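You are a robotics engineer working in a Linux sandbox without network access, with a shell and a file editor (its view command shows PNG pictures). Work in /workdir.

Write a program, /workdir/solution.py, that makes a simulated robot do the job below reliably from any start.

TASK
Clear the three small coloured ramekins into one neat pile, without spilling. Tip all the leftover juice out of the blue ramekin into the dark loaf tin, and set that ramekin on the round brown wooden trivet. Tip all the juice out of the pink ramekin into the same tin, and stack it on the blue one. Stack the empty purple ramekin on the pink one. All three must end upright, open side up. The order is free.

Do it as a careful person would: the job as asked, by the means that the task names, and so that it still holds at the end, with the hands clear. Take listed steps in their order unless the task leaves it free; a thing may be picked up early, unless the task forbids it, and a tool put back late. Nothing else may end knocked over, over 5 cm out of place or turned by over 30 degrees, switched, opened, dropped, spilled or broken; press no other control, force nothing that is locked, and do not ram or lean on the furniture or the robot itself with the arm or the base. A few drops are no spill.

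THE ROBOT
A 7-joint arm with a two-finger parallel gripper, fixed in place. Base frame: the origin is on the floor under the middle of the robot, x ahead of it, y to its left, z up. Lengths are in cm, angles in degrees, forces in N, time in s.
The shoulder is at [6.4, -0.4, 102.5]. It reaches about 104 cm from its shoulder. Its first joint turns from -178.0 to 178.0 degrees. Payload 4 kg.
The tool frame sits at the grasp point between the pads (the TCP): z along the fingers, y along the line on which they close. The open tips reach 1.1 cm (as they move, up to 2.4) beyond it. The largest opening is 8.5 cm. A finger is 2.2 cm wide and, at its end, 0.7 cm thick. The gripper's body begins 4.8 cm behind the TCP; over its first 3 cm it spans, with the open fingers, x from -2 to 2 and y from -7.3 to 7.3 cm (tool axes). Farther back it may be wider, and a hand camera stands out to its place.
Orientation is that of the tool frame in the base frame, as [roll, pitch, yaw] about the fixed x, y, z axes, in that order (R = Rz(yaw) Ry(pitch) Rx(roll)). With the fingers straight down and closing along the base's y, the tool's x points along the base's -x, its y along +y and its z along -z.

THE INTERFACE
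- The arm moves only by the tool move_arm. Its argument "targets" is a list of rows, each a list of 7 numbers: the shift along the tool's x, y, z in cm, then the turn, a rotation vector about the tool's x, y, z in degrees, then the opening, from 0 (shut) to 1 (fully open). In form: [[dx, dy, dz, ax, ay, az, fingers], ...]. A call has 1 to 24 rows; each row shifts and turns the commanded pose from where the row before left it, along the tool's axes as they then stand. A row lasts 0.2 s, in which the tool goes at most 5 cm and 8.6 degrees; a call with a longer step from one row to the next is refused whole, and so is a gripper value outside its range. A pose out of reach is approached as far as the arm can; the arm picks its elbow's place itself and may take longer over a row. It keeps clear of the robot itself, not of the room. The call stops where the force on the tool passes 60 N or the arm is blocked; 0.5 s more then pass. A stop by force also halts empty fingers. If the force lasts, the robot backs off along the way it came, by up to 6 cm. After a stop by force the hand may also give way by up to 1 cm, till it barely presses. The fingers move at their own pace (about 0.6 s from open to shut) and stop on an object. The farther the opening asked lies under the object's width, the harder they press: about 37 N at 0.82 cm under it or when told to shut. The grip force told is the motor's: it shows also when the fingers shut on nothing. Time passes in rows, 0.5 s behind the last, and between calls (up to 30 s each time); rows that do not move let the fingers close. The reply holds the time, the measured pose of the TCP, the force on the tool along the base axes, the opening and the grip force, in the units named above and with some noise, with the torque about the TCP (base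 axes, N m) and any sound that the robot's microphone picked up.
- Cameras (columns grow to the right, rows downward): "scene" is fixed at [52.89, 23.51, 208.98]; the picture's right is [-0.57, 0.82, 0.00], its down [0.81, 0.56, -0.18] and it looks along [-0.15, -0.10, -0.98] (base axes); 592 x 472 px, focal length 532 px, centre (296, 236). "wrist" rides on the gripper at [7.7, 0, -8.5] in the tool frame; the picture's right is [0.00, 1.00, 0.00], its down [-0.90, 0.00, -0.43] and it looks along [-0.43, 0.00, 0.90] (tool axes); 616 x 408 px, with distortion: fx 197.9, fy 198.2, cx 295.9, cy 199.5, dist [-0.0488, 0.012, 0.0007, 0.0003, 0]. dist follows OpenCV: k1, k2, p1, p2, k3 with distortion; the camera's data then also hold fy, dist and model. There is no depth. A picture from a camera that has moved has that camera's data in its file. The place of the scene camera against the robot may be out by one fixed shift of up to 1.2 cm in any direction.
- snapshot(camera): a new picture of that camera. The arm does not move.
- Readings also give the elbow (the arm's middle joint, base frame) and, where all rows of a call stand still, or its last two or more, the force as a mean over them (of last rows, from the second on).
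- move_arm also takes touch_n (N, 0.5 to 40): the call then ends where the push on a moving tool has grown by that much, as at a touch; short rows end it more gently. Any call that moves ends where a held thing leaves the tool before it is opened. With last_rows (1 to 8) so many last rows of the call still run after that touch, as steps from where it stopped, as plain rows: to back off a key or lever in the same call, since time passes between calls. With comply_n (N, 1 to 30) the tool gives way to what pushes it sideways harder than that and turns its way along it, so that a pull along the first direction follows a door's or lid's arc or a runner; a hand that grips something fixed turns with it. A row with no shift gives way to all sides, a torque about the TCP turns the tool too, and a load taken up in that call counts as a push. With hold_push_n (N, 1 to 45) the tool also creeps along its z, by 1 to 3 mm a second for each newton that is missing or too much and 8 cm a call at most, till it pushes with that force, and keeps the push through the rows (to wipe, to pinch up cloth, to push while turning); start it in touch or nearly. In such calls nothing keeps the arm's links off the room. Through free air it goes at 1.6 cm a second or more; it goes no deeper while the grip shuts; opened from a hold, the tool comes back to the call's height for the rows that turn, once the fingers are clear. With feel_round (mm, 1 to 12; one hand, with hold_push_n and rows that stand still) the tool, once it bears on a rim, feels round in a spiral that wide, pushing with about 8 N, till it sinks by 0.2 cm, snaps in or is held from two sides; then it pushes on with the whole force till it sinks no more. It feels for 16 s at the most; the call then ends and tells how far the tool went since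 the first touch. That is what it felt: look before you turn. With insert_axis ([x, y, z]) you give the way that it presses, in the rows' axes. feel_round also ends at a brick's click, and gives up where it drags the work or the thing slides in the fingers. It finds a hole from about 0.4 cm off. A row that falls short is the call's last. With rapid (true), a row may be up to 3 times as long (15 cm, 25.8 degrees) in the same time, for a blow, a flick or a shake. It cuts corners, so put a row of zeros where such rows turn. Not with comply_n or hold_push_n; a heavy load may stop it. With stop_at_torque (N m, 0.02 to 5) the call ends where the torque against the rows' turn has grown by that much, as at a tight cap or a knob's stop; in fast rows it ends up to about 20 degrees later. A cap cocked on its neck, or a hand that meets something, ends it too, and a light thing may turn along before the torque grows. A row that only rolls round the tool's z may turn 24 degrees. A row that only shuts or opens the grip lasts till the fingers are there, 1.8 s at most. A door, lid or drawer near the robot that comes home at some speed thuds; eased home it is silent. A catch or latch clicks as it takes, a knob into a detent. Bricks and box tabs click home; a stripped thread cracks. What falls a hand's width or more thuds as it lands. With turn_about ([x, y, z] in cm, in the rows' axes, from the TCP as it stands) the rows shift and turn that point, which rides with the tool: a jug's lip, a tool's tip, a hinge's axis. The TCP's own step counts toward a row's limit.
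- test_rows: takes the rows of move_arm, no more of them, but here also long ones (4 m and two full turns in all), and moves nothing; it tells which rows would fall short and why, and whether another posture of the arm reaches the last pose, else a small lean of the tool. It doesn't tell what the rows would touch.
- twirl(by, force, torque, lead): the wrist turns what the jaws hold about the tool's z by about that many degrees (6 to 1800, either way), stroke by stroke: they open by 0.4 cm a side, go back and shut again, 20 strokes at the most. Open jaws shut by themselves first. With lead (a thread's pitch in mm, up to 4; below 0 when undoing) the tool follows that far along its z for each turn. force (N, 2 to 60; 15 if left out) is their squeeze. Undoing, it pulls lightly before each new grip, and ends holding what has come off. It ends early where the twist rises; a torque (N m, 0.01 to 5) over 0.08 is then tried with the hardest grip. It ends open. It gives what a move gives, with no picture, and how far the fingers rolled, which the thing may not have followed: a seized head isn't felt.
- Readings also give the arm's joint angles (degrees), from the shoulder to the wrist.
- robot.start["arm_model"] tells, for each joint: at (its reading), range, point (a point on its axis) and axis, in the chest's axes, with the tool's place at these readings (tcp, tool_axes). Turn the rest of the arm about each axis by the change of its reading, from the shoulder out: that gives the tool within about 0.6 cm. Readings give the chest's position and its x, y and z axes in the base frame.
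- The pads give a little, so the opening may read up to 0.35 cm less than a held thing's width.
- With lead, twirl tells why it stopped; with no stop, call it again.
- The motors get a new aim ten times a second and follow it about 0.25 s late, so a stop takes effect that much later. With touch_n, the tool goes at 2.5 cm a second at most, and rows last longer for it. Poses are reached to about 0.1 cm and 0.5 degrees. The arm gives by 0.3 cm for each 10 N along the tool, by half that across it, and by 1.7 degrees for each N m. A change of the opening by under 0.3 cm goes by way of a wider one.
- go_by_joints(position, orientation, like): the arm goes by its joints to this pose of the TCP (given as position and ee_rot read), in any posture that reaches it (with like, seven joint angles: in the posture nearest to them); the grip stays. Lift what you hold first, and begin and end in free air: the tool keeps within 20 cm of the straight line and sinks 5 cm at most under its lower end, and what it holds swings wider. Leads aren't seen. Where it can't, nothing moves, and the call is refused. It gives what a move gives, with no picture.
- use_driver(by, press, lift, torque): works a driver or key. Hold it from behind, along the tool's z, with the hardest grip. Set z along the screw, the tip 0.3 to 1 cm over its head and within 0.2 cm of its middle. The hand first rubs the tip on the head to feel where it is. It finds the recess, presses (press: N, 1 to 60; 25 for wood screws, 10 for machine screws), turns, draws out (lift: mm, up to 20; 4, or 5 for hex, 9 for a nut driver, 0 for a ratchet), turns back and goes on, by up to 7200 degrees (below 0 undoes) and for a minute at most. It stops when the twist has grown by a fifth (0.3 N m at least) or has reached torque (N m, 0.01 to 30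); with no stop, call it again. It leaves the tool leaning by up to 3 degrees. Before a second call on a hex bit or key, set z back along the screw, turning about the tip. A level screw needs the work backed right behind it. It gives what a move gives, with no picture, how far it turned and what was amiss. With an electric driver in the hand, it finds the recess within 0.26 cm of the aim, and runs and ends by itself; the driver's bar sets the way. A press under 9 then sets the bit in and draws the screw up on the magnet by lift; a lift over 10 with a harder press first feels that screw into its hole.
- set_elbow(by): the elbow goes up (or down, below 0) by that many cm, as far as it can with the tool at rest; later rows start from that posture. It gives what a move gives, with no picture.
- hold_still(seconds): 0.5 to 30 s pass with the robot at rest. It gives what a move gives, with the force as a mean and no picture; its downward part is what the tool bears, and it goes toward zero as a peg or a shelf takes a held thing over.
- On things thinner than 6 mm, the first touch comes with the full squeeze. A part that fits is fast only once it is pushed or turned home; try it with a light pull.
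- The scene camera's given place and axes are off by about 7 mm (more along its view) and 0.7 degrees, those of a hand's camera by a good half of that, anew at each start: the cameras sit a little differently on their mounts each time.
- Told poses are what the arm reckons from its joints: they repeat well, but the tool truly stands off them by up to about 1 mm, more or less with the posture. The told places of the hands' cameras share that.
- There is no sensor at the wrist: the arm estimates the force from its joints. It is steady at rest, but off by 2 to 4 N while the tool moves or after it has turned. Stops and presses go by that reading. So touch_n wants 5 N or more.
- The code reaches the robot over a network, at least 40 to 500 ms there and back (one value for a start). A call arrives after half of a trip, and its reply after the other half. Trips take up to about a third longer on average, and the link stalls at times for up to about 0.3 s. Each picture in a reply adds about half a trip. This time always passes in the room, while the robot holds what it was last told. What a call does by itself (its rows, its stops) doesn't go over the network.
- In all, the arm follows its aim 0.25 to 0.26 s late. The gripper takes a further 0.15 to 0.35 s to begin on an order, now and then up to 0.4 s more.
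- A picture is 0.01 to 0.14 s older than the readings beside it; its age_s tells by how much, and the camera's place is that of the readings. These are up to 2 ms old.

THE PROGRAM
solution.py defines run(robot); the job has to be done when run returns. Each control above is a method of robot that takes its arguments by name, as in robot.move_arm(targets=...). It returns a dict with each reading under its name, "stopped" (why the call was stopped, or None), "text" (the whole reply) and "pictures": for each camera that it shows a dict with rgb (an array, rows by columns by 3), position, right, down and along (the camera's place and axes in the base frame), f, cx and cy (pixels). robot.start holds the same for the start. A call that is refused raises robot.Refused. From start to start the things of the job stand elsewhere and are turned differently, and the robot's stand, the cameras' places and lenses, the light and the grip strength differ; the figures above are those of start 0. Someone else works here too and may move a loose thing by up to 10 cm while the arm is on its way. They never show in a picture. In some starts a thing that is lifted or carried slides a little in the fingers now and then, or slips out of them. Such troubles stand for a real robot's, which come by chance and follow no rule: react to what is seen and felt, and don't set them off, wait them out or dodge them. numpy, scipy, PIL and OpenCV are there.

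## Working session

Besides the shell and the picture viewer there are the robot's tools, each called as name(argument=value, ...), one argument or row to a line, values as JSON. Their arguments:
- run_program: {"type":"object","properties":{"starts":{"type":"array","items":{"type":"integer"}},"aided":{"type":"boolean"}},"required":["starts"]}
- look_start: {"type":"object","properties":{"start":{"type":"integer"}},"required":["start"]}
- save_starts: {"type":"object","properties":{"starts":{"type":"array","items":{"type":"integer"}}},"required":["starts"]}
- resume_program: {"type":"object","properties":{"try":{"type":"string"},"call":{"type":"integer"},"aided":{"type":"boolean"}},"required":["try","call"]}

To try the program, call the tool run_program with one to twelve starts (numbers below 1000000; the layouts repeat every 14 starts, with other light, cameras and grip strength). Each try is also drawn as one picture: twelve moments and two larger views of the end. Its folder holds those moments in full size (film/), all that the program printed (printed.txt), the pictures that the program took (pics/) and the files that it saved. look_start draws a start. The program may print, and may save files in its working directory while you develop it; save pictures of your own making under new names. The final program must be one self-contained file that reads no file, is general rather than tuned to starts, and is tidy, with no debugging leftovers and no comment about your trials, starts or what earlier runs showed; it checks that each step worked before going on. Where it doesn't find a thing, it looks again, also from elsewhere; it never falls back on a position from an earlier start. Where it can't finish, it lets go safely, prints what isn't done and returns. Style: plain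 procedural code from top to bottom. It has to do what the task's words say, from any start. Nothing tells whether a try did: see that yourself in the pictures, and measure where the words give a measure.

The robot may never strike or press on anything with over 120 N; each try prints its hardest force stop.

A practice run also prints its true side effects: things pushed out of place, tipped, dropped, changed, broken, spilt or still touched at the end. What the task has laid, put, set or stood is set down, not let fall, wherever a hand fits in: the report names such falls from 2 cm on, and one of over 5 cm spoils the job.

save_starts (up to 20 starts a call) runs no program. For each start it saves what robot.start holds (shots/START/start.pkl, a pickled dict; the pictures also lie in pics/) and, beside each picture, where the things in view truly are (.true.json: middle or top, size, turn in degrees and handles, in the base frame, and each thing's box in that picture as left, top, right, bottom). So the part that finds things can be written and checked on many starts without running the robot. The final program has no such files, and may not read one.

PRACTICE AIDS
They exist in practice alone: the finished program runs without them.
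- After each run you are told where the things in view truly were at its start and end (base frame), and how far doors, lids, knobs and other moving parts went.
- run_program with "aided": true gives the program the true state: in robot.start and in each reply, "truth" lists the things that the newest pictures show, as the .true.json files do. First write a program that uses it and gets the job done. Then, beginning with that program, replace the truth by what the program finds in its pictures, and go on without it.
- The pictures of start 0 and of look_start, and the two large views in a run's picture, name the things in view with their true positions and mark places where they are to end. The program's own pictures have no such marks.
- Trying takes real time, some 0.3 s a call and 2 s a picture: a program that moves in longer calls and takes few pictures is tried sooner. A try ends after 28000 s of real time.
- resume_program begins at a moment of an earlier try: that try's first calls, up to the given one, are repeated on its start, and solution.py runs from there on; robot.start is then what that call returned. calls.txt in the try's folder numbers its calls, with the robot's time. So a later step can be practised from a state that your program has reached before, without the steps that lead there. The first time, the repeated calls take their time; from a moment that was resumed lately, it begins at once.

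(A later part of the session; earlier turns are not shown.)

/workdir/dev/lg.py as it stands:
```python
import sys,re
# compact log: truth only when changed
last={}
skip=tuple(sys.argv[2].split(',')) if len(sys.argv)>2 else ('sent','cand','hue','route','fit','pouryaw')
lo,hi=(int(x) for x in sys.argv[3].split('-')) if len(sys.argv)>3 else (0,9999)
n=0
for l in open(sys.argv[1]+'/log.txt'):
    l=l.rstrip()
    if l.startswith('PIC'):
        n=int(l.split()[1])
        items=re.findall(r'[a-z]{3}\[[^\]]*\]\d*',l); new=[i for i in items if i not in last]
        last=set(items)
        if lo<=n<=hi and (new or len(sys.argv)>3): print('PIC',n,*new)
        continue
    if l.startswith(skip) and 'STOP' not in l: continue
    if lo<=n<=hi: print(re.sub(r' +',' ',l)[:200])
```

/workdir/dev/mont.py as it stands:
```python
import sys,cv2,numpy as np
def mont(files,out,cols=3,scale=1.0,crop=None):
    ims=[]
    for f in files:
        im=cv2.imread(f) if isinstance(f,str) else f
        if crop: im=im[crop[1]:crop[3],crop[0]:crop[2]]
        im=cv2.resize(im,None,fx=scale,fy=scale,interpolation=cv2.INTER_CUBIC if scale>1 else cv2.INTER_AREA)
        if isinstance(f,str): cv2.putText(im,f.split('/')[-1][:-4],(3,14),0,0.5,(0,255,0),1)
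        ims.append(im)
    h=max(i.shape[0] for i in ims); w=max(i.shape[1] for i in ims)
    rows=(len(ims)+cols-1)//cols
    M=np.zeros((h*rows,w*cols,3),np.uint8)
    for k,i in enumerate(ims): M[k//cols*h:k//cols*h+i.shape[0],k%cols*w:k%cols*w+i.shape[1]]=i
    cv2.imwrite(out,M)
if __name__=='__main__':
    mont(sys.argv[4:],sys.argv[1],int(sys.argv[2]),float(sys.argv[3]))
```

run_program(
  starts=[28,29,30,31,32,34,37,39,41],
  aided=true,
)

```text
start 28: the program ran to its end; ended at 322 s after 145 calls; force stops 0; side effects: none; picture: runs/007_start28/film.png
truly, at the start (base frame, cm): ramekin middle [71.0, -2.7, 93.3], turned 6.0 degrees; loaf tin middle [43.0, 41.7, 94.5], turned 29.0 degrees; wood slice trivet top [53.0, -32.0, 92.8], turned -90.0 degrees; ramekin middle [39.6, 4.7, 93.3], turned 154.0 degrees; ramekin middle [51.4, -11.2, 93.3], turned -146.0 degrees; lid middle [70.3, -13.5, 114.1], turned -152.0 degrees; wood slice trivet middle [53.0, -32.0, 91.9], turned -90.0 degrees; cream carton middle [70.3, -13.5, 102.6], turned -152.0 degrees
truly, at the end (base frame, cm): ramekin middle [52.9, -32.2, 95.1], turned -23.0 degrees; loaf tin middle [43.0, 41.7, 94.5], turned 29.0 degrees; ramekin middle [52.9, -32.1, 99.7], turned 126.0 degrees; ramekin middle [52.8, -32.2, 104.3], turned -168.0 degrees; lid middle [70.3, -13.5, 114.1], turned -152.0 degrees; orange bottle cap middle [74.3, 12.3, 108.5], turned 178.0 degrees; cream carton middle [70.3, -13.5, 102.6], turned -152.0 degrees; orange bottle cap middle [79.0, 18.3, 108.5], turned -128.0 degrees; small milk bottle middle [74.3, 12.3, 100.0], turned 178.0 degrees; small milk bottle middle [79.0, 18.3, 100.0], turned -128.0 degrees; blender speed dial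 middle [89.1, -27.4, 101.2], turned to 0.0 degrees (shut 0.0, open 170.0); orange bottle cap middle [85.8, 17.1, 94.1], turned -165.0 degrees
truly, parts that move: blender speed dial turns from 0 (shut) to 170 (open) degrees: 0 at the start, 0 to 0 on the way, 0 at the end
Setback: the purple ramekin is no longer where it was.
Done: the juice is in the tin and the three ramekins are piled on the trivet.

start 29: the program ran to its end; ended at 323 s after 127 calls; force stops 0; side effects: none; picture: runs/007_start29/film.png
truly, at the start (base frame, cm): ramekin middle [71.0, 0.5, 93.3], turned -169.0 degrees; loaf tin middle [64.0, 20.0, 94.5], turned 16.0 degrees; wood slice trivet top [63.0, -32.0, 92.8], turned -90.0 degrees; ramekin middle [52.2, 3.7, 93.3], turned -88.0 degrees; ramekin middle [57.7, -15.3, 93.3], turned 107.0 degrees
truly, at the end (base frame, cm): ramekin middle [63.0, -32.2, 95.1], turned 171.0 degrees; loaf tin middle [64.0, 20.0, 94.5], turned 16.0 degrees; ramekin middle [63.2, -32.1, 99.7], turned -147.0 degrees; ramekin middle [63.4, -32.1, 104.3], turned 96.0 degrees; lid middle [80.3, -13.5, 114.1], turned -152.0 degrees; cream carton middle [80.3, -13.5, 102.6], turned -152.0 degrees; orange bottle cap middle [84.3, 12.3, 108.5], turned 178.0 degrees; orange bottle cap middle [89.0, 18.3, 108.5], turned -128.0 degrees; small milk bottle middle [84.3, 12.3, 100.0], turned 178.0 degrees; small milk bottle middle [89.0, 18.3, 100.0], turned -128.0 degrees; wood slice trivet middle [63.0, -32.0, 91.9], turned -90.0 degrees
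truly, parts that move: blender speed dial turns from 0 (shut) to 170 (open) degrees: 0 at the start, 0 to 0 on the way, 0 at the end
Done: the juice is in the tin and the three ramekins are piled on the trivet.

start 30: the program ran to its end; ended at 273 s after 127 calls; force stops 0; side effects: none; picture: runs/007_start30/film.png
truly, at the start (base frame, cm): ramekin middle [63.3, -17.6, 93.3], turned 74.0 degrees; loaf tin middle [45.3, 37.7, 94.5], turned 86.0 degrees; wood slice trivet top [58.0, -37.0, 92.8], turned -90.0 degrees; ramekin middle [45.3, 11.6, 93.3], turned -37.0 degrees; ramekin middle [58.3, -1.4, 93.3], turned -17.0 degrees; orange bottle cap middle [79.3, 7.3, 108.5], turned 178.0 degrees
truly, at the end (base frame, cm): ramekin middle [58.0, -36.9, 95.1], turned 52.0 degrees; loaf tin middle [45.3, 37.7, 94.5], turned 86.0 degrees; ramekin middle [58.0, -36.9, 99.7], turned -86.0 degrees; ramekin middle [57.9, -36.8, 104.3], turned -48.0 degrees; lid middle [75.3, -18.5, 114.1], turned -152.0 degrees; orange bottle cap middle [79.3, 7.3, 108.5], turned 178.0 degrees; cream carton middle [75.3, -18.5, 102.6], turned -152.0 degrees; orange bottle cap middle [84.0, 13.4, 108.5], turned -128.0 degrees; small milk bottle middle [79.3, 7.3, 100.0], turned 178.0 degrees; small milk bottle middle [84.0, 13.4, 100.0], turned -128.0 degrees
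truly, parts that move: blender speed dial turns from 0 (shut) to 170 (open) degrees: 0 at the start, 0 to 0 on the way, 0 at the end
Done: the juice is in the tin and the three ramekins are piled on the trivet.

start 31: the program ran to its end; ended at 329 s after 143 calls; force stops 0; side effects: none; picture: runs/007_start31/film.png
truly, at the start (base frame, cm): ramekin middle [66.2, -2.6, 93.3], turned -167.0 degrees; loaf tin middle [43.2, 28.9, 94.5], turned -35.0 degrees; wood slice trivet top [53.0, -37.0, 92.8], turned -90.0 degrees; ramekin middle [42.1, -6.2, 93.3], turned 111.0 degrees; ramekin middle [44.9, -20.0, 93.3], turned -85.0 degrees; orange bottle cap middle [74.3, 7.3, 108.5], turned 178.0 degrees
truly, at the end (base frame, cm): ramekin middle [53.1, -37.1, 95.1], turned 160.0 degrees; loaf tin middle [43.2, 28.9, 94.5], turned -35.0 degrees; wood slice trivet top [53.0, -37.0, 92.8], turned -90.0 degrees; ramekin middle [53.1, -37.2, 99.7], turned 88.0 degrees; ramekin middle [53.4, -37.1, 104.3], turned -97.0 degrees; lid middle [70.3, -18.5, 114.1], turned -152.0 degrees; orange bottle cap middle [74.3, 7.3, 108.5], turned 178.0 degrees; orange bottle cap middle [79.0, 13.4, 108.5], turned -128.0 degrees; cream carton middle [70.3, -18.5, 102.6], turned -152.0 degrees; small milk bottle middle [74.3, 7.3, 100.0], turned 178.0 degrees; small milk bottle middle [79.0, 13.4, 100.0], turned -128.0 degrees; orange bottle cap middle [85.8, 12.2, 94.1], turned -165.0 degrees
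truly, parts that move: blender speed dial turns from 0 (shut) to 170 (open) degrees: 0 at the start, 0 to 0 on the way, 0 at the end
Setback: the purple ramekin is no longer where it was.
Done: the juice is in the tin and the three ramekins are piled on the trivet.

start 32: the program ran to its end; ended at 327 s after 145 calls; force stops 0; side effects: none; picture: runs/007_start32/film.png
truly, at the start (base frame, cm): ramekin middle [69.4, -7.1, 93.3], turned -86.0 degrees; loaf tin middle [66.0, 32.7, 94.5], turned 162.0 degrees; wood slice trivet top [63.0, -27.0, 92.8], turned -90.0 degrees; ramekin middle [47.9, 9.6, 93.3], turned -154.0 degrees; ramekin middle [52.6, -7.9, 93.3], turned 174.0 degrees; lid middle [80.3, -8.5, 114.1], turned -152.0 degrees
truly, at the end (base frame, cm): ramekin middle [62.9, -26.9, 95.1], turned -102.0 degrees; loaf tin middle [66.0, 32.7, 94.5], turned 162.0 degrees; ramekin middle [63.0, -26.9, 99.7], turned 171.0 degrees; ramekin middle [62.9, -26.7, 104.3], turned 168.0 degrees; lid middle [80.3, -8.5, 114.1], turned -152.0 degrees; cream carton middle [80.3, -8.5, 102.6], turned -152.0 degrees; orange bottle cap middle [84.3, 17.3, 108.5], turned 178.0 degrees; small milk bottle middle [84.3, 17.3, 100.0], turned 178.0 degrees; orange bottle cap middle [89.0, 23.3, 108.5], turned -128.0 degrees; wood slice trivet middle [63.0, -27.0, 91.9], turned -90.0 degrees
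truly, parts that move: blender speed dial turns from 0 (shut) to 170 (open) degrees: 0 at the start, 0 to 0 on the way, 0 at the end
Setback: the fingers did not close on the wall of the purple ramekin.
Done: the juice is in the tin and the three ramekins are piled on the trivet.

start 34: the program ran to its end; ended at 313 s after 132 calls; force stops 0; side effects: none; picture: runs/007_start34/film.png
truly, at the start (base frame, cm): ramekin middle [68.2, -1.5, 93.3], turned 177.0 degrees; loaf tin middle [52.7, 17.5, 94.5], turned -13.0 degrees; wood slice trivet top [63.0, -32.0, 92.8], turned -90.0 degrees; ramekin middle [51.7, 0.4, 93.3], turned -151.0 degrees; ramekin middle [68.4, -15.5, 93.3], turned 63.0 degrees
truly, at the end (base frame, cm): ramekin middle [62.9, -32.0, 95.1], turned -176.0 degrees; loaf tin middle [52.7, 17.5, 94.5], turned -13.0 degrees; ramekin middle [63.0, -31.9, 99.7], turned 124.0 degrees; ramekin middle [63.0, -31.8, 104.3], turned 33.0 degrees; lid middle [80.3, -13.5, 114.1], turned -152.0 degrees; cream carton middle [80.3, -13.5, 102.6], turned -152.0 degrees; orange bottle cap middle [84.3, 12.3, 108.5], turned 178.0 degrees; orange bottle cap middle [89.0, 18.4, 108.5], turned -128.0 degrees; small milk bottle middle [84.3, 12.3, 100.0], turned 178.0 degrees; small milk bottle middle [89.0, 18.4, 100.0], turned -128.0 degrees; wood slice trivet middle [63.0, -32.0, 91.9], turned -90.0 degrees
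truly, parts that move: blender speed dial turns from 0 (shut) to 170 (open) degrees: 0 at the start, 0 to 0 on the way, 0 at the end
Done: the juice is in the tin and the three ramekins are piled on the trivet.

start 37: the program ran to its end; ended at 270 s after 127 calls; force stops 0; side effects: none; picture: runs/007_start37/film.png
truly, at the start (base frame, cm): ramekin middle [73.2, 0.2, 93.3], turned 93.0 degrees; loaf tin middle [43.8, 25.0, 94.5], turned -153.0 degrees; wood slice trivet top [53.0, -32.0, 92.8], turned -90.0 degrees; ramekin middle [47.4, 6.3, 93.3], turned 90.0 degrees; ramekin middle [40.7, -17.1, 93.3], turned -92.0 degrees
truly, at the end (base frame, cm): ramekin middle [52.8, -31.9, 95.1], turned 23.0 degrees; loaf tin middle [43.8, 25.0, 94.5], turned -153.0 degrees; ramekin middle [52.8, -31.7, 99.7], turned 52.0 degrees; ramekin middle [52.8, -31.5, 104.3], turned -96.0 degrees; lid middle [70.3, -13.5, 114.1], turned -152.0 degrees; orange bottle cap middle [74.3, 12.3, 108.5], turned 178.0 degrees; cream carton middle [70.3, -13.5, 102.6], turned -152.0 degrees; orange bottle cap middle [79.0, 18.3, 108.5], turned -128.0 degrees; small milk bottle middle [74.3, 12.3, 100.0], turned 178.0 degrees; small milk bottle middle [79.0, 18.3, 100.0], turned -128.0 degrees; blender speed dial middle [89.1, -27.4, 101.2], turned to 0.0 degrees (shut 0.0, open 170.0); orange bottle cap middle [85.8, 17.1, 94.1], turned -165.0 degrees
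truly, parts that move: blender speed dial turns from 0 (shut) to 170 (open) degrees: 0 at the start, 0 to 0 on the way, 0 at the end
Done: the juice is in the tin and the three ramekins are piled on the trivet.

start 39: the program ran to its end; ended at 314 s after 126 calls; force stops 0; side effects: none; picture: runs/007_start39/film.png
truly, at the start (base frame, cm): ramekin middle [70.6, 7.1, 93.3], turned -11.0 degrees; loaf tin middle [48.4, 30.6, 94.5], turned 171.0 degrees; wood slice trivet top [53.0, -27.0, 92.8], turned -90.0 degrees; ramekin middle [58.4, -11.0, 93.3], turned -166.0 degrees; ramekin middle [44.3, -5.9, 93.3], turned -18.0 degrees; orange bottle cap middle [74.3, 17.3, 108.5], turned 178.0 degrees
truly, at the end (base frame, cm): ramekin middle [53.0, -27.1, 95.1], turned -73.0 degrees; loaf tin middle [48.4, 30.6, 94.5], turned 171.0 degrees; ramekin middle [53.2, -27.1, 99.7], turned 170.0 degrees; ramekin middle [53.2, -27.2, 104.3], turned -40.0 degrees; lid middle [70.3, -8.5, 114.1], turned -152.0 degrees; cream carton middle [70.3, -8.5, 102.6], turned -152.0 degrees; orange bottle cap middle [74.3, 17.3, 108.5], turned 178.0 degrees; orange bottle cap middle [79.0, 23.3, 108.5], turned -128.0 degrees; small milk bottle middle [74.3, 17.3, 100.0], turned 178.0 degrees; blender speed dial middle [89.1, -22.4, 101.2], turned to 0.0 degrees (shut 0.0, open 170.0); small milk bottle middle [79.0, 23.3, 100.0], turned -128.0 degrees; wood slice trivet middle [53.0, -27.0, 91.9], turned -90.0 degrees
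truly, parts that move: blender speed dial turns from 0 (shut) to 170 (open) degrees: 0 at the start, 0 to 0 on the way, 0 at the end
Done: the juice is in the tin and the three ramekins are piled on the trivet.

start 41: the program ran to its end; ended at 360 s after 168 calls; force stops 0; side effects: none; picture: runs/007_start41/film.png
truly, at the start (base frame, cm): ramekin middle [75.8, 1.3, 93.3], turned 32.0 degrees; loaf tin middle [54.6, 18.7, 94.5], turned -90.0 degrees; wood slice trivet top [58.0, -32.0, 92.8], turned -90.0 degrees; ramekin middle [53.6, -0.9, 93.3], turned 92.0 degrees; ramekin middle [45.8, -13.2, 93.3], turned 58.0 degrees; lid middle [75.3, -13.5, 114.1], turned -152.0 degrees; cream carton middle [75.3, -13.5, 102.6], turned -152.0 degrees
truly, at the end (base frame, cm): ramekin middle [57.7, -31.9, 95.1], turned 17.0 degrees; loaf tin middle [54.6, 18.7, 94.5], turned -90.0 degrees; ramekin middle [57.8, -31.9, 99.7], turned 4.0 degrees; ramekin middle [57.9, -32.0, 104.3], turned 83.0 degrees; lid middle [75.3, -13.5, 114.1], turned -152.0 degrees; orange bottle cap middle [79.3, 12.3, 108.5], turned 178.0 degrees; cream carton middle [75.3, -13.5, 102.6], turned -152.0 degrees; orange bottle cap middle [84.0, 18.4, 108.5], turned -128.0 degrees; small milk bottle middle [79.3, 12.3, 100.0], turned 178.0 degrees; small milk bottle middle [84.0, 18.4, 100.0], turned -128.0 degrees; wood slice trivet middle [58.0, -32.0, 91.9], turned -90.0 degrees
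truly, parts that move: blender speed dial turns from 0 (shut) to 170 (open) degrees: 0 at the start, 0 to 0 on the way, 0 at the end
Setback: the purple ramekin slipped out of the fingers.
Setback: the purple ramekin slipped out of the fingers.
Done: the juice is in the tin and the three ramekins are piled on the trivet.
```

```bash
cd /workdir; for s in 28 31 32; do echo == $s; n=$(python3 - <<E
n=0
for l in open('runs/007_start$s/log.txt'):
    if l.startswith('PIC'): n=int(l.split()[1])
    if l.startswith('SETB'): print(f'{n-1}-{n+1}'); break
E
); python3 dev/lg.py runs/007_start$s cand,hue,fit,tin,trivet $n; done; echo == 41;  python3 dev/lg.py runs/007_start41 cand,hue,fit,tin,trivet,route 35-56 | grep -v "op=8\.\|^PIC [0-9]*$"
```

```text
== 28
PIC 35
survey purple [43.38 40.5 30. ] [ 53.2 -32. 92.8] {pink: [ 53.23 -32.41 102.04], purple: [ 51.74 -11.4 95.66]}
grip purple 1 {1: (0.21 -14.00), -1: (0.21 -14.00)}
route 15.34 15.34 [ 61.99 -3.09 125.88 52.31 -7.27 101.16]
sent 10 {} t=236.3 p=[52.2, -7.28, 101.21] op=2.55 F=[0.2, 0.5, -0.3] q=[39, 11, 50, 111, -4, 38, -1] el=144
PIC 36 ram[55.2, -16.1, 93.3]0
SETBACK the purple ramekin is no longer where it was
sent 2 {} t=237.8 p=[52.23, -7.25, 101.26] op=2.55 F=[-0.6, -0.6, -0.7] q=[39, 11, 50, 111, -4, 38, -1] el=144
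sent 7 {} t=239.9 p=[52.23, -7.21, 106.79] op=2.55 F=[-0.2, -1.2, -0.8] q=[42, 6, 51, 103, 1, 48, -5] el=144
route 15.60 15.60 [ 52.23 -7.21 106.79 35. 3. 126. ]
sent 11 {} t=244.2 p=[35.07, 3.06, 126.0] op=2.55 F=[-1.8, -1.9, -1.4] q=[54, -21, 20, 87, 21, 91, -29] el=142
sent 2 {} t=245.9 p=[35.03, 3.04, 125.97] op=8.53 F=[-1.0, 0.6, -1.8] q=[53, -21, 21, 87, 20, 91, -28] el=142
PIC 37 ram[56.0, -17.2, 93.3]0
sent 3 {} t=247.6 p=[30.01, 2.97, 126.03] op=8.53 F=[0.0, 0.0, -3.2] q=[52, -26, 13, 90, 22, 96, -34] el=140
== 31
PIC 35
survey purple [ 43.38 28.5 145. ] [ 53.2 -36.4 92.8] {pink: [ 53.27 -37.1 101.88], purple: [ 45.08 -19.9 95.56]}
grip purple 1 {1: (0.26 -26.99), -1: (0.26 -26.99)}
route 18.49 18.49 [ 62.11 -3.1 125.95 46.56 -16. 101.06]
sent 12 {} t=239.3 p=[46.5, -16.08, 101.1] op=2.55 F=[-1.0, -2.5, -0.8] q=[21, 4, 40, 116, 8, 36, -13] el=144
PIC 36 ram[44.2, -14.9, 93.3]0
SETBACK the purple ramekin is no longer where it was
sent 2 {} t=240.8 p=[46.54, -16.04, 101.14] op=2.55 F=[-1.5, -1.9, -0.4] q=[21, 4, 40, 116, 8, 37, -13] el=144
sent 7 {} t=242.9 p=[46.47, -15.99, 106.67] op=2.55 F=[-0.9, -1.4, -1.4] q=[22, 0, 38, 108, 11, 48, -15] el=145
route 17.08 17.08 [ 46.47 -15.99 106.67 35. 3. 126. ]
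sent 11 {} t=247.6 p=[35.12, 2.98, 125.96] op=2.55 F=[1.1, -1.8, -2.1] q=[39, -19, 15, 87, 15, 89, -22] el=142
sent 2 {} t=249.3 p=[35.03, 3.05, 126.0] op=8.53 F=[1.0, -1.5, -1.2] q=[39, -20, 14, 87, 15, 89, -22] el=142
PIC 37
sent 3 {} t=251.0 p=[29.98, 2.93, 126.03] op=8.53 F=[-0.4, -0.8, -0.3] q=[38, -25, 8, 90, 15, 93, -26] el=141
== 32
PIC 35
survey purple [ 65.5 32.5 162. ] [ 62.8 -26.6 92.8] {pink: [ 62.98 -26.77 101.77], purple: [52.6 -7.79 95.48]}
grip purple 1 {1: (0.30 -9.49), -1: (0.30 -9.49)}
route 15.03 15.03 [ 62.01 -3.11 125.98 52.84 -3.62 100.98]
sent 10 {} t=232.3 p=[52.89, -3.64, 100.95] op=2.59 F=[0.5, -2.9, 0.7] q=[11, 9, 12, 110, 9, 37, -14] el=144
PIC 36
sent 2 {} t=234.0 p=[52.85, -3.79, 99.28] op=2.59 F=[0.1, -1.8, 2.0] q=[10, 10, 12, 112, 9, 34, -14] el=144
sent 8 {touch_n: 10} t=236.4 p=[52.87, -3.81, 95.97] op=2.55 F=[-1.1, 0.1, -0.4] q=[13, 13, 16, 115, 7, 28, -13] el=143
sent 2 {} t=238.2 p=[52.88, -3.85, 95.99] op=0.0 F=[-1.1, 0.3, 0.6] q=[14, 13, 16, 115, 8, 28, -14] el=143
SETBACK the fingers did not close on the wall of the purple ramekin
sent 2 {} t=239.8 p=[52.88, -3.85, 95.99] op=2.59 F=[-1.5, 0.0, 0.4] q=[14, 13, 16, 115, 8, 28, -14] el=143
sent 7 {} t=241.9 p=[52.86, -3.81, 101.52] op=2.59 F=[-3.2, 2.1, -3.6] q=[14, 9, 16, 109, 8, 38, -13] el=144
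route 17.04 17.04 [ 52.86 -3.81 101.52 35. 3. 126. ]
sent 12 {} t=246.7 p=[34.98, 3.0, 126.01] op=2.59 F=[-1.5, 0.4, -1.6] q=[19, -18, 4, 87, 8, 87, -14] el=142
sent 2 {} t=248.4 p=[35.06, 3.0, 125.98] op=8.5 F=[0.9, -0.2, -0.5] q=[19, -18, 5, 86, 7, 87, -13] el=143
PIC 37 ram[48.2, -14.5, 93.3]0
sent 3 {} t=250.2 p=[29.93, 2.97, 126.01] op=8.5 F=[-0.6, 1.7, -2.6] q=[19, -24, 2, 90, 8, 91, -15] el=141
== 41
survey purple [54.38 18.5 89. ] [ 57.8 -31.6 92.8] {pink: [ 57.72 -31.74 101.86], purple: [ 45.79 -13.07 95.54]}
grip purple 1 {1: (0.27 -18.19), -1: (0.27 -18.19)}
sent 11 {} t=225.3 p=[46.55, -9.06, 101.09] op=2.59 F=[1.3, -0.6, 0.5] q=[3, 2, 10, 118, 13, 37, -19] el=144
sent 2 {} t=226.8 p=[46.66, -9.05, 99.29] op=2.59 F=[-0.2, 1.1, 1.4] q=[3, 4, 10, 120, 14, 34, -21] el=144
sent 8 {touch_n: 10} t=229.1 p=[46.69, -9.12, 96.06] op=2.59 F=[-1.2, -1.0, -1.9] q=[3, 7, 10, 124, 16, 27, -23] el=144
sent 2 {} t=230.6 p=[46.68, -9.12, 96.06] op=0.7 F=[-0.7, -1.4, -1.5] q=[2, 7, 10, 124, 15, 27, -22] el=144
sent 8 {} t=233.0 p=[46.66, -9.03, 105.14] op=0.0 F=[-0.9, -0.1, -1.5] q=[3, -1, 9, 112, 12, 46, -18] el=145 STOP stopped in row 8: the held thing left the tool; the commanded pose is now the measured
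SETBACK the purple ramekin slipped out of the fingers
sent 2 {} t=234.5 p=[46.66, -9.03, 105.14] op=2.59 F=[-0.8, -0.3, -1.7] q=[3, -1, 9, 112, 12, 46, -18] el=145
sent 7 {} t=236.6 p=[46.63, -8.98, 110.65] op=2.59 F=[-0.9, -1.2, -1.8] q=[3, -3, 9, 104, 11, 56, -16] el=144
sent 9 {} t=240.4 p=[34.95, 2.99, 125.91] op=2.59 F=[1.2, -1.9, -1.5] q=[10, -18, 0, 87, 4, 87, -9] el=142
PIC 37 ram[46.5, -11.8, 93.3]0
survey purple [54.38 18.5 89. ] [ 57.8 -31.6 92.8] {pink: [ 57.73 -31.74 101.86], purple: [ 46.53 -11.68 95.55]}
grip purple 1 {1: (0.27 -16.07), -1: (0.27 -16.07)}
sent 11 {} t=278.5 p=[47.18, -7.63, 101.07] op=2.59 F=[1.6, -0.2, -1.3] q=[8, 2, 13, 117, 13, 37, -19] el=144
sent 2 {} t=279.9 p=[47.21, -7.59, 99.33] op=2.59 F=[2.8, -1.7, -0.2] q=[8, 4, 13, 119, 14, 34, -20] el=145
sent 8 {touch_n: 10} t=282.2 p=[47.22, -7.64, 96.02] op=2.59 F=[-3.2, 1.1, -2.5] q=[7, 7, 13, 123, 14, 26, -21] el=144
sent 2 {} t=284.1 p=[47.22, -7.65, 96.04] op=0.7 F=[-3.9, 0.7, -2.1] q=[7, 7, 13, 123, 14, 27, -20] el=144
sent 8 {} t=286.2 p=[47.23, -7.64, 103.89] op=0.0 F=[-0.7, 0.5, -2.5] q=[8, 0, 12, 114, 12, 43, -18] el=145 STOP stopped in row 8: the held thing left the tool; the commanded pose is now the measured 
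SETBACK the purple ramekin slipped out of the fingers
sent 2 {} t=287.7 p=[47.22, -7.64, 103.85] op=2.59 F=[-0.7, 0.3, -2.0] q=[8, 0, 12, 114, 12, 43, -18] el=145
sent 7 {} t=289.8 p=[47.12, -7.6, 109.34] op=2.59 F=[-2.2, 1.2, -1.0] q=[8, -2, 12, 106, 11, 53, -16] el=144
sent 9 {} t=293.9 p=[35.03, 3.0, 125.97] op=2.59 F=[-1.4, 0.3, -1.1] q=[14, -18, 2, 87, 6, 87, -12] el=142
PIC 44 ram[46.9, -11.8, 93.3]0
survey purple [54.38 18.38 89. ] [ 57.8 -31.6 92.8] {pink: [ 57.73 -31.74 101.86], purple: [ 46.93 -11.72 95.56]}
grip purple 1 {1: (0.26 -15.97), -1: (0.26 -15.97)}
sent 11 {} t=321.7 p=[47.58, -7.48, 101.06] op=2.56 F=[-2.7, 0.8, -1.6] q=[11, 3, 16, 117, 12, 37, -18] el=144
sent 2 {} t=323.2 p=[47.66, -7.6, 99.37] op=2.56 F=[-4.4, -1.5, -0.8] q=[11, 4, 16, 119, 13, 34, -20] el=144
sent 8 {touch_n: 10} t=325.5 p=[47.63, -7.73, 96.0] op=2.56 F=[1.8, 1.4, 1.8] q=[10, 8, 16, 123, 13, 27, -20] el=144
sent 2 {} t=327.0 p=[47.64, -7.72, 95.99] op=0.77 F=[1.9, 0.6, 1.2] q=[10, 8, 16, 123, 13, 27, -20] el=144
sent 8 {} t=329.2 p=[47.55, -7.63, 105.55] op=0.77 F=[1.7, 1.0, -2.1] q=[11, 0, 15, 111, 11, 46, -17] el=145
PIC 51 ram[47.1, -11.8, 102.9]1
held [ 46.96 -11.81 102.77] [0.19 0.02 0.04] [-1.51 1.45 -0.08] juice 0.00
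sent 8 {} t=332.8 p=[49.42, -27.77, 110.16] op=0.77 F=[1.5, 1.5, -4.2] q=[-4, 10, 33, 93, -6, 52, 7] el=144
PIC 52 ram[48.0, -31.6, 107.5]2
held [ 47.87 -31.56 107.35] [0.17 0.11 0.07] [-1.95 1.14 -0.07] juice 0.00
sent 6 {} t=335.4 p=[59.33, -28.09, 110.13] op=0.77 F=[0.3, 1.1, -1.7] q=[-6, 23, 31, 76, -11, 58, 4] el=141
PIC 53 ram[57.8, -31.9, 107.4]2
held [ 57.77 -31.8 107.27] [0.16 0.13 0.07] [-1.31 1.09 -0.08] juice 0.00
sent 3 {} t=337.0 p=[59.34, -28.12, 108.32] op=0.77 F=[1.6, 1.3, -1.7] q=[-6, 23, 30, 78, -11, 55, 4] el=141
sent 10 {touch_n: 6} t=339.6 p=[59.37, -28.06, 106.95] op=0.77 F=[-2.0, -1.8, 0.0] q=[-6, 24, 30, 80, -11, 53, 4] el=141 STOP stopped in row 10: the force on the tool changed by as much as was asked; 
PIC 54 ram[57.9, -32.0, 104.3]1
held [ 57.77 -31.9 104.15] [0.22 0.08 0.06] [-2.4 1.77 -0.08] juice 0.00
foot True [-0.06 -0.1 -0.15] [0.02 0.01]
sent 2 {} t=341.4 p=[59.36, -28.05, 106.95] op=2.21 F=[-1.5, -2.2, -0.5] q=[-6, 24, 30, 80, -11, 53, 4] el=141
sent 7 {} t=343.6 p=[59.3, -28.07, 112.49] op=2.21 F=[-0.8, -1.2, -0.9] q=[-6, 23, 30, 72, -10, 62, 4] el=141
PIC 55 ram[57.9, -32.0, 104.3]0
stacked [ 0.15 -0.05 4.56]
sent 15 {} t=348.4 p=[34.9, 2.84, 126.1] op=2.21 F=[0.4, -1.5, 0.2] q=[15, -18, 3, 86, 6, 87, -11] el=143
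```

```bash
cd /workdir; cat > dev/st.py <<'E'
import sys,re,glob,numpy as np
np.set_printoptions(precision=2,suppress=True,linewidth=200)
num=lambda s:[float(x) for x in re.findall(r'-?\d+\.?\d*',s)]
for d in sorted(glob.glob('runs/'+sys.argv[1]+'*'),key=lambda d:int(d.split('start')[1])):
    try: L=open(d+'/log.txt').read().splitlines()
    except: continue
    q=np.array([num(re.search(r'q=\[[^\]]*\]',l)[0]) for l in L if l.startswith('sent')])
    el=min(num(re.search(r'el=\d+',l)[0])[0] for l in L if l.startswith('sent'))
    out=[];prev=None;col=''
    for l in L:
        if l.startswith('grip'):
            prev=None;col=l.split()[1]; v=num(l); side=v[0]; c=v[2:4] if side==1 else v[5:7]; out.append(f'|{col[:2]}{side:+.0f} c{c[0]:.1f} y{c[1]:.0f}')
        if l.startswith('pouryaw'): out.append('p%.1f'%num(l)[0])
        if l.startswith('held'):
            v=np.array(num(l)); h=v[3:9]
            if prev is not None and (np.abs(h-prev)[:3].max()>0.3 or np.abs(h-prev)[3:].max()>5): out.append(f'slide{np.abs(h-prev)[:3].max():.1f}/{np.abs(h-prev)[3:].max():.0f}')
            prev=h
        if l.startswith('foot') and (not 'True' in l or np.abs(num(l)[:3]).max()>0.25): out.append('foot'+str(num(l)[:3]))
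        if l.startswith('SETB'): out.append('SB:'+l[8:][-28:])
        if l.startswith('route') and num(l)[1]>70: out.append('route%.0f'%num(l)[1])
    tin=min(num(l)[3] for l in L if l.startswith('tin')); tv=min(num(l)[2] for l in L if l.startswith('trivet'))
    print(d[5:],'el',el,'|q|',np.abs(q).max(0).astype(int),'q6min',q[:,5].min(),'tin',tin,'tv',tv,*out)
E
python3 dev/st.py 007
cat > dev/maps.py <<'E'
import sys,glob,pickle,numpy as np,cv2
sys.path.insert(0,'dev')
from mont import mont
ims=[]
for d in sorted(glob.glob('runs/'+sys.argv[1]+'*'))[:int(sys.argv[2])]:
    M=pickle.load(open(d+'/log.pkl','rb'))
    for m in (M[0],M[2]):
        im=np.full((300,480,3),255,np.uint8)
        P=m['map'].astype(float); P=P[np.argsort(P[:,2])]
        for Q,col in ((P,cv2.applyColorMap(np.clip((P[:,2]-92)*9,0,255).astype(np.uint8)[:,None],cv2.COLORMAP_JET)[:,0]),(m['known'],None)):
            uv=np.c_[240-Q[:,1]*3.4,300-(Q[:,0]-22)*3.4].astype(int); ok=(uv>=1).all(1)&(uv<(479,299)).all(1)
            for dx in (0,1):
                for dy in (0,1): im[uv[ok,1]+dx,uv[ok,0]+dy]=col[ok] if col is not None else 0
        cv2.putText(im,d[5:],(3,14),0,0.5,(0,0,0),1); ims.append(im)
mont(ims,'pics/z.png',4,1)
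E
python3 dev/maps.py 007 8
```

```text
007_start28 el 122.0 |q| [ 63  63  77 131  86  96  53] q6min 33.0 tin 0.73 tv 0.68 |bl+1 c0.2 y-2 p0.1 |pi+1 c0.3 y-2 p0.1 |pu+1 c0.2 y-14 SB:in is no longer where it was |pu+1 c0.3 y-9
007_start29 el 120.0 |q| [ 37  66  37 120  81  90  55] q6min 30.0 tin 0.82 tv 0.69 |bl+1 c0.2 y1 p0.5 |pi+1 c0.8 y35 p0.1 slide0.3/4 |pu+1 c0.2 y-16
007_start30 el 119.0 |q| [ 56  68  64 124  89  90  64] q6min 27.0 tin 0.8 tv 0.69 |bl+1 c0.3 y-7 p0.1 |pi+1 c0.2 y17 p0.6 |pu+1 c0.2 y-1
007_start31 el 133.0 |q| [ 58  45  62 131  94 101  72] q6min 25.0 tin 0.69 tv 0.68 |bl+1 c0.2 y-2 p0.6 |pi+1 c0.3 y-10 p0.3 slide0.1/7 |pu+1 c0.3 y-27 SB:in is no longer where it was |pu+1 c0.3 y-21 slide0.2/5
007_start32 el 116.0 |q| [ 38  72  48 122  66  91  25] q6min 26.0 tin 0.78 tv 0.72 |bl+1 c0.3 y-6 p0.1 slide0.1/6 |pi+1 c0.3 y13 p0.1 |pu+1 c0.3 y-9 SB:e wall of the purple ramekin |pu+1 c0.3 y-19
007_start34 el 134.0 |q| [109  42 100 143 118 117  82] q6min 39.0 tin 0.72 tv 0.73 |bl+1 c0.6 y-31 route113 p12.5 |pi+1 c1.8 y61 p13.8 |pu+1 c0.4 y6
007_start37 el 132.0 |q| [ 42  46  46 129  84 100  65] q6min 26.0 tin 0.77 tv 0.71 |bl+1 c1.2 y40 route91 p0.4 |pi+1 c0.6 y9 p0.4 |pu+1 c0.3 y-26
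007_start39 el 126.0 |q| [ 52  56  44 128  82  97  55] q6min 27.0 tin 0.86 tv 0.71 |bl+1 c0.8 y36 p1.3 |pi+1 c0.4 y-2 p1.5 |pu+1 c0.2 y-8
007_start41 el 129.0 |q| [ 75  50  39 124  92  93  97] q6min 26.0 tin 0.84 tv 0.72 |bl-1 c6.7 y-19 p3.7 route71 |pi+1 c2.0 y59 p0.6 |pu+1 c0.3 y-18 SB:n slipped out of the fingers |pu+1 c0.3 y-16 SB:n slipped out of the fingers |pu+1 c0.3 y-16
```

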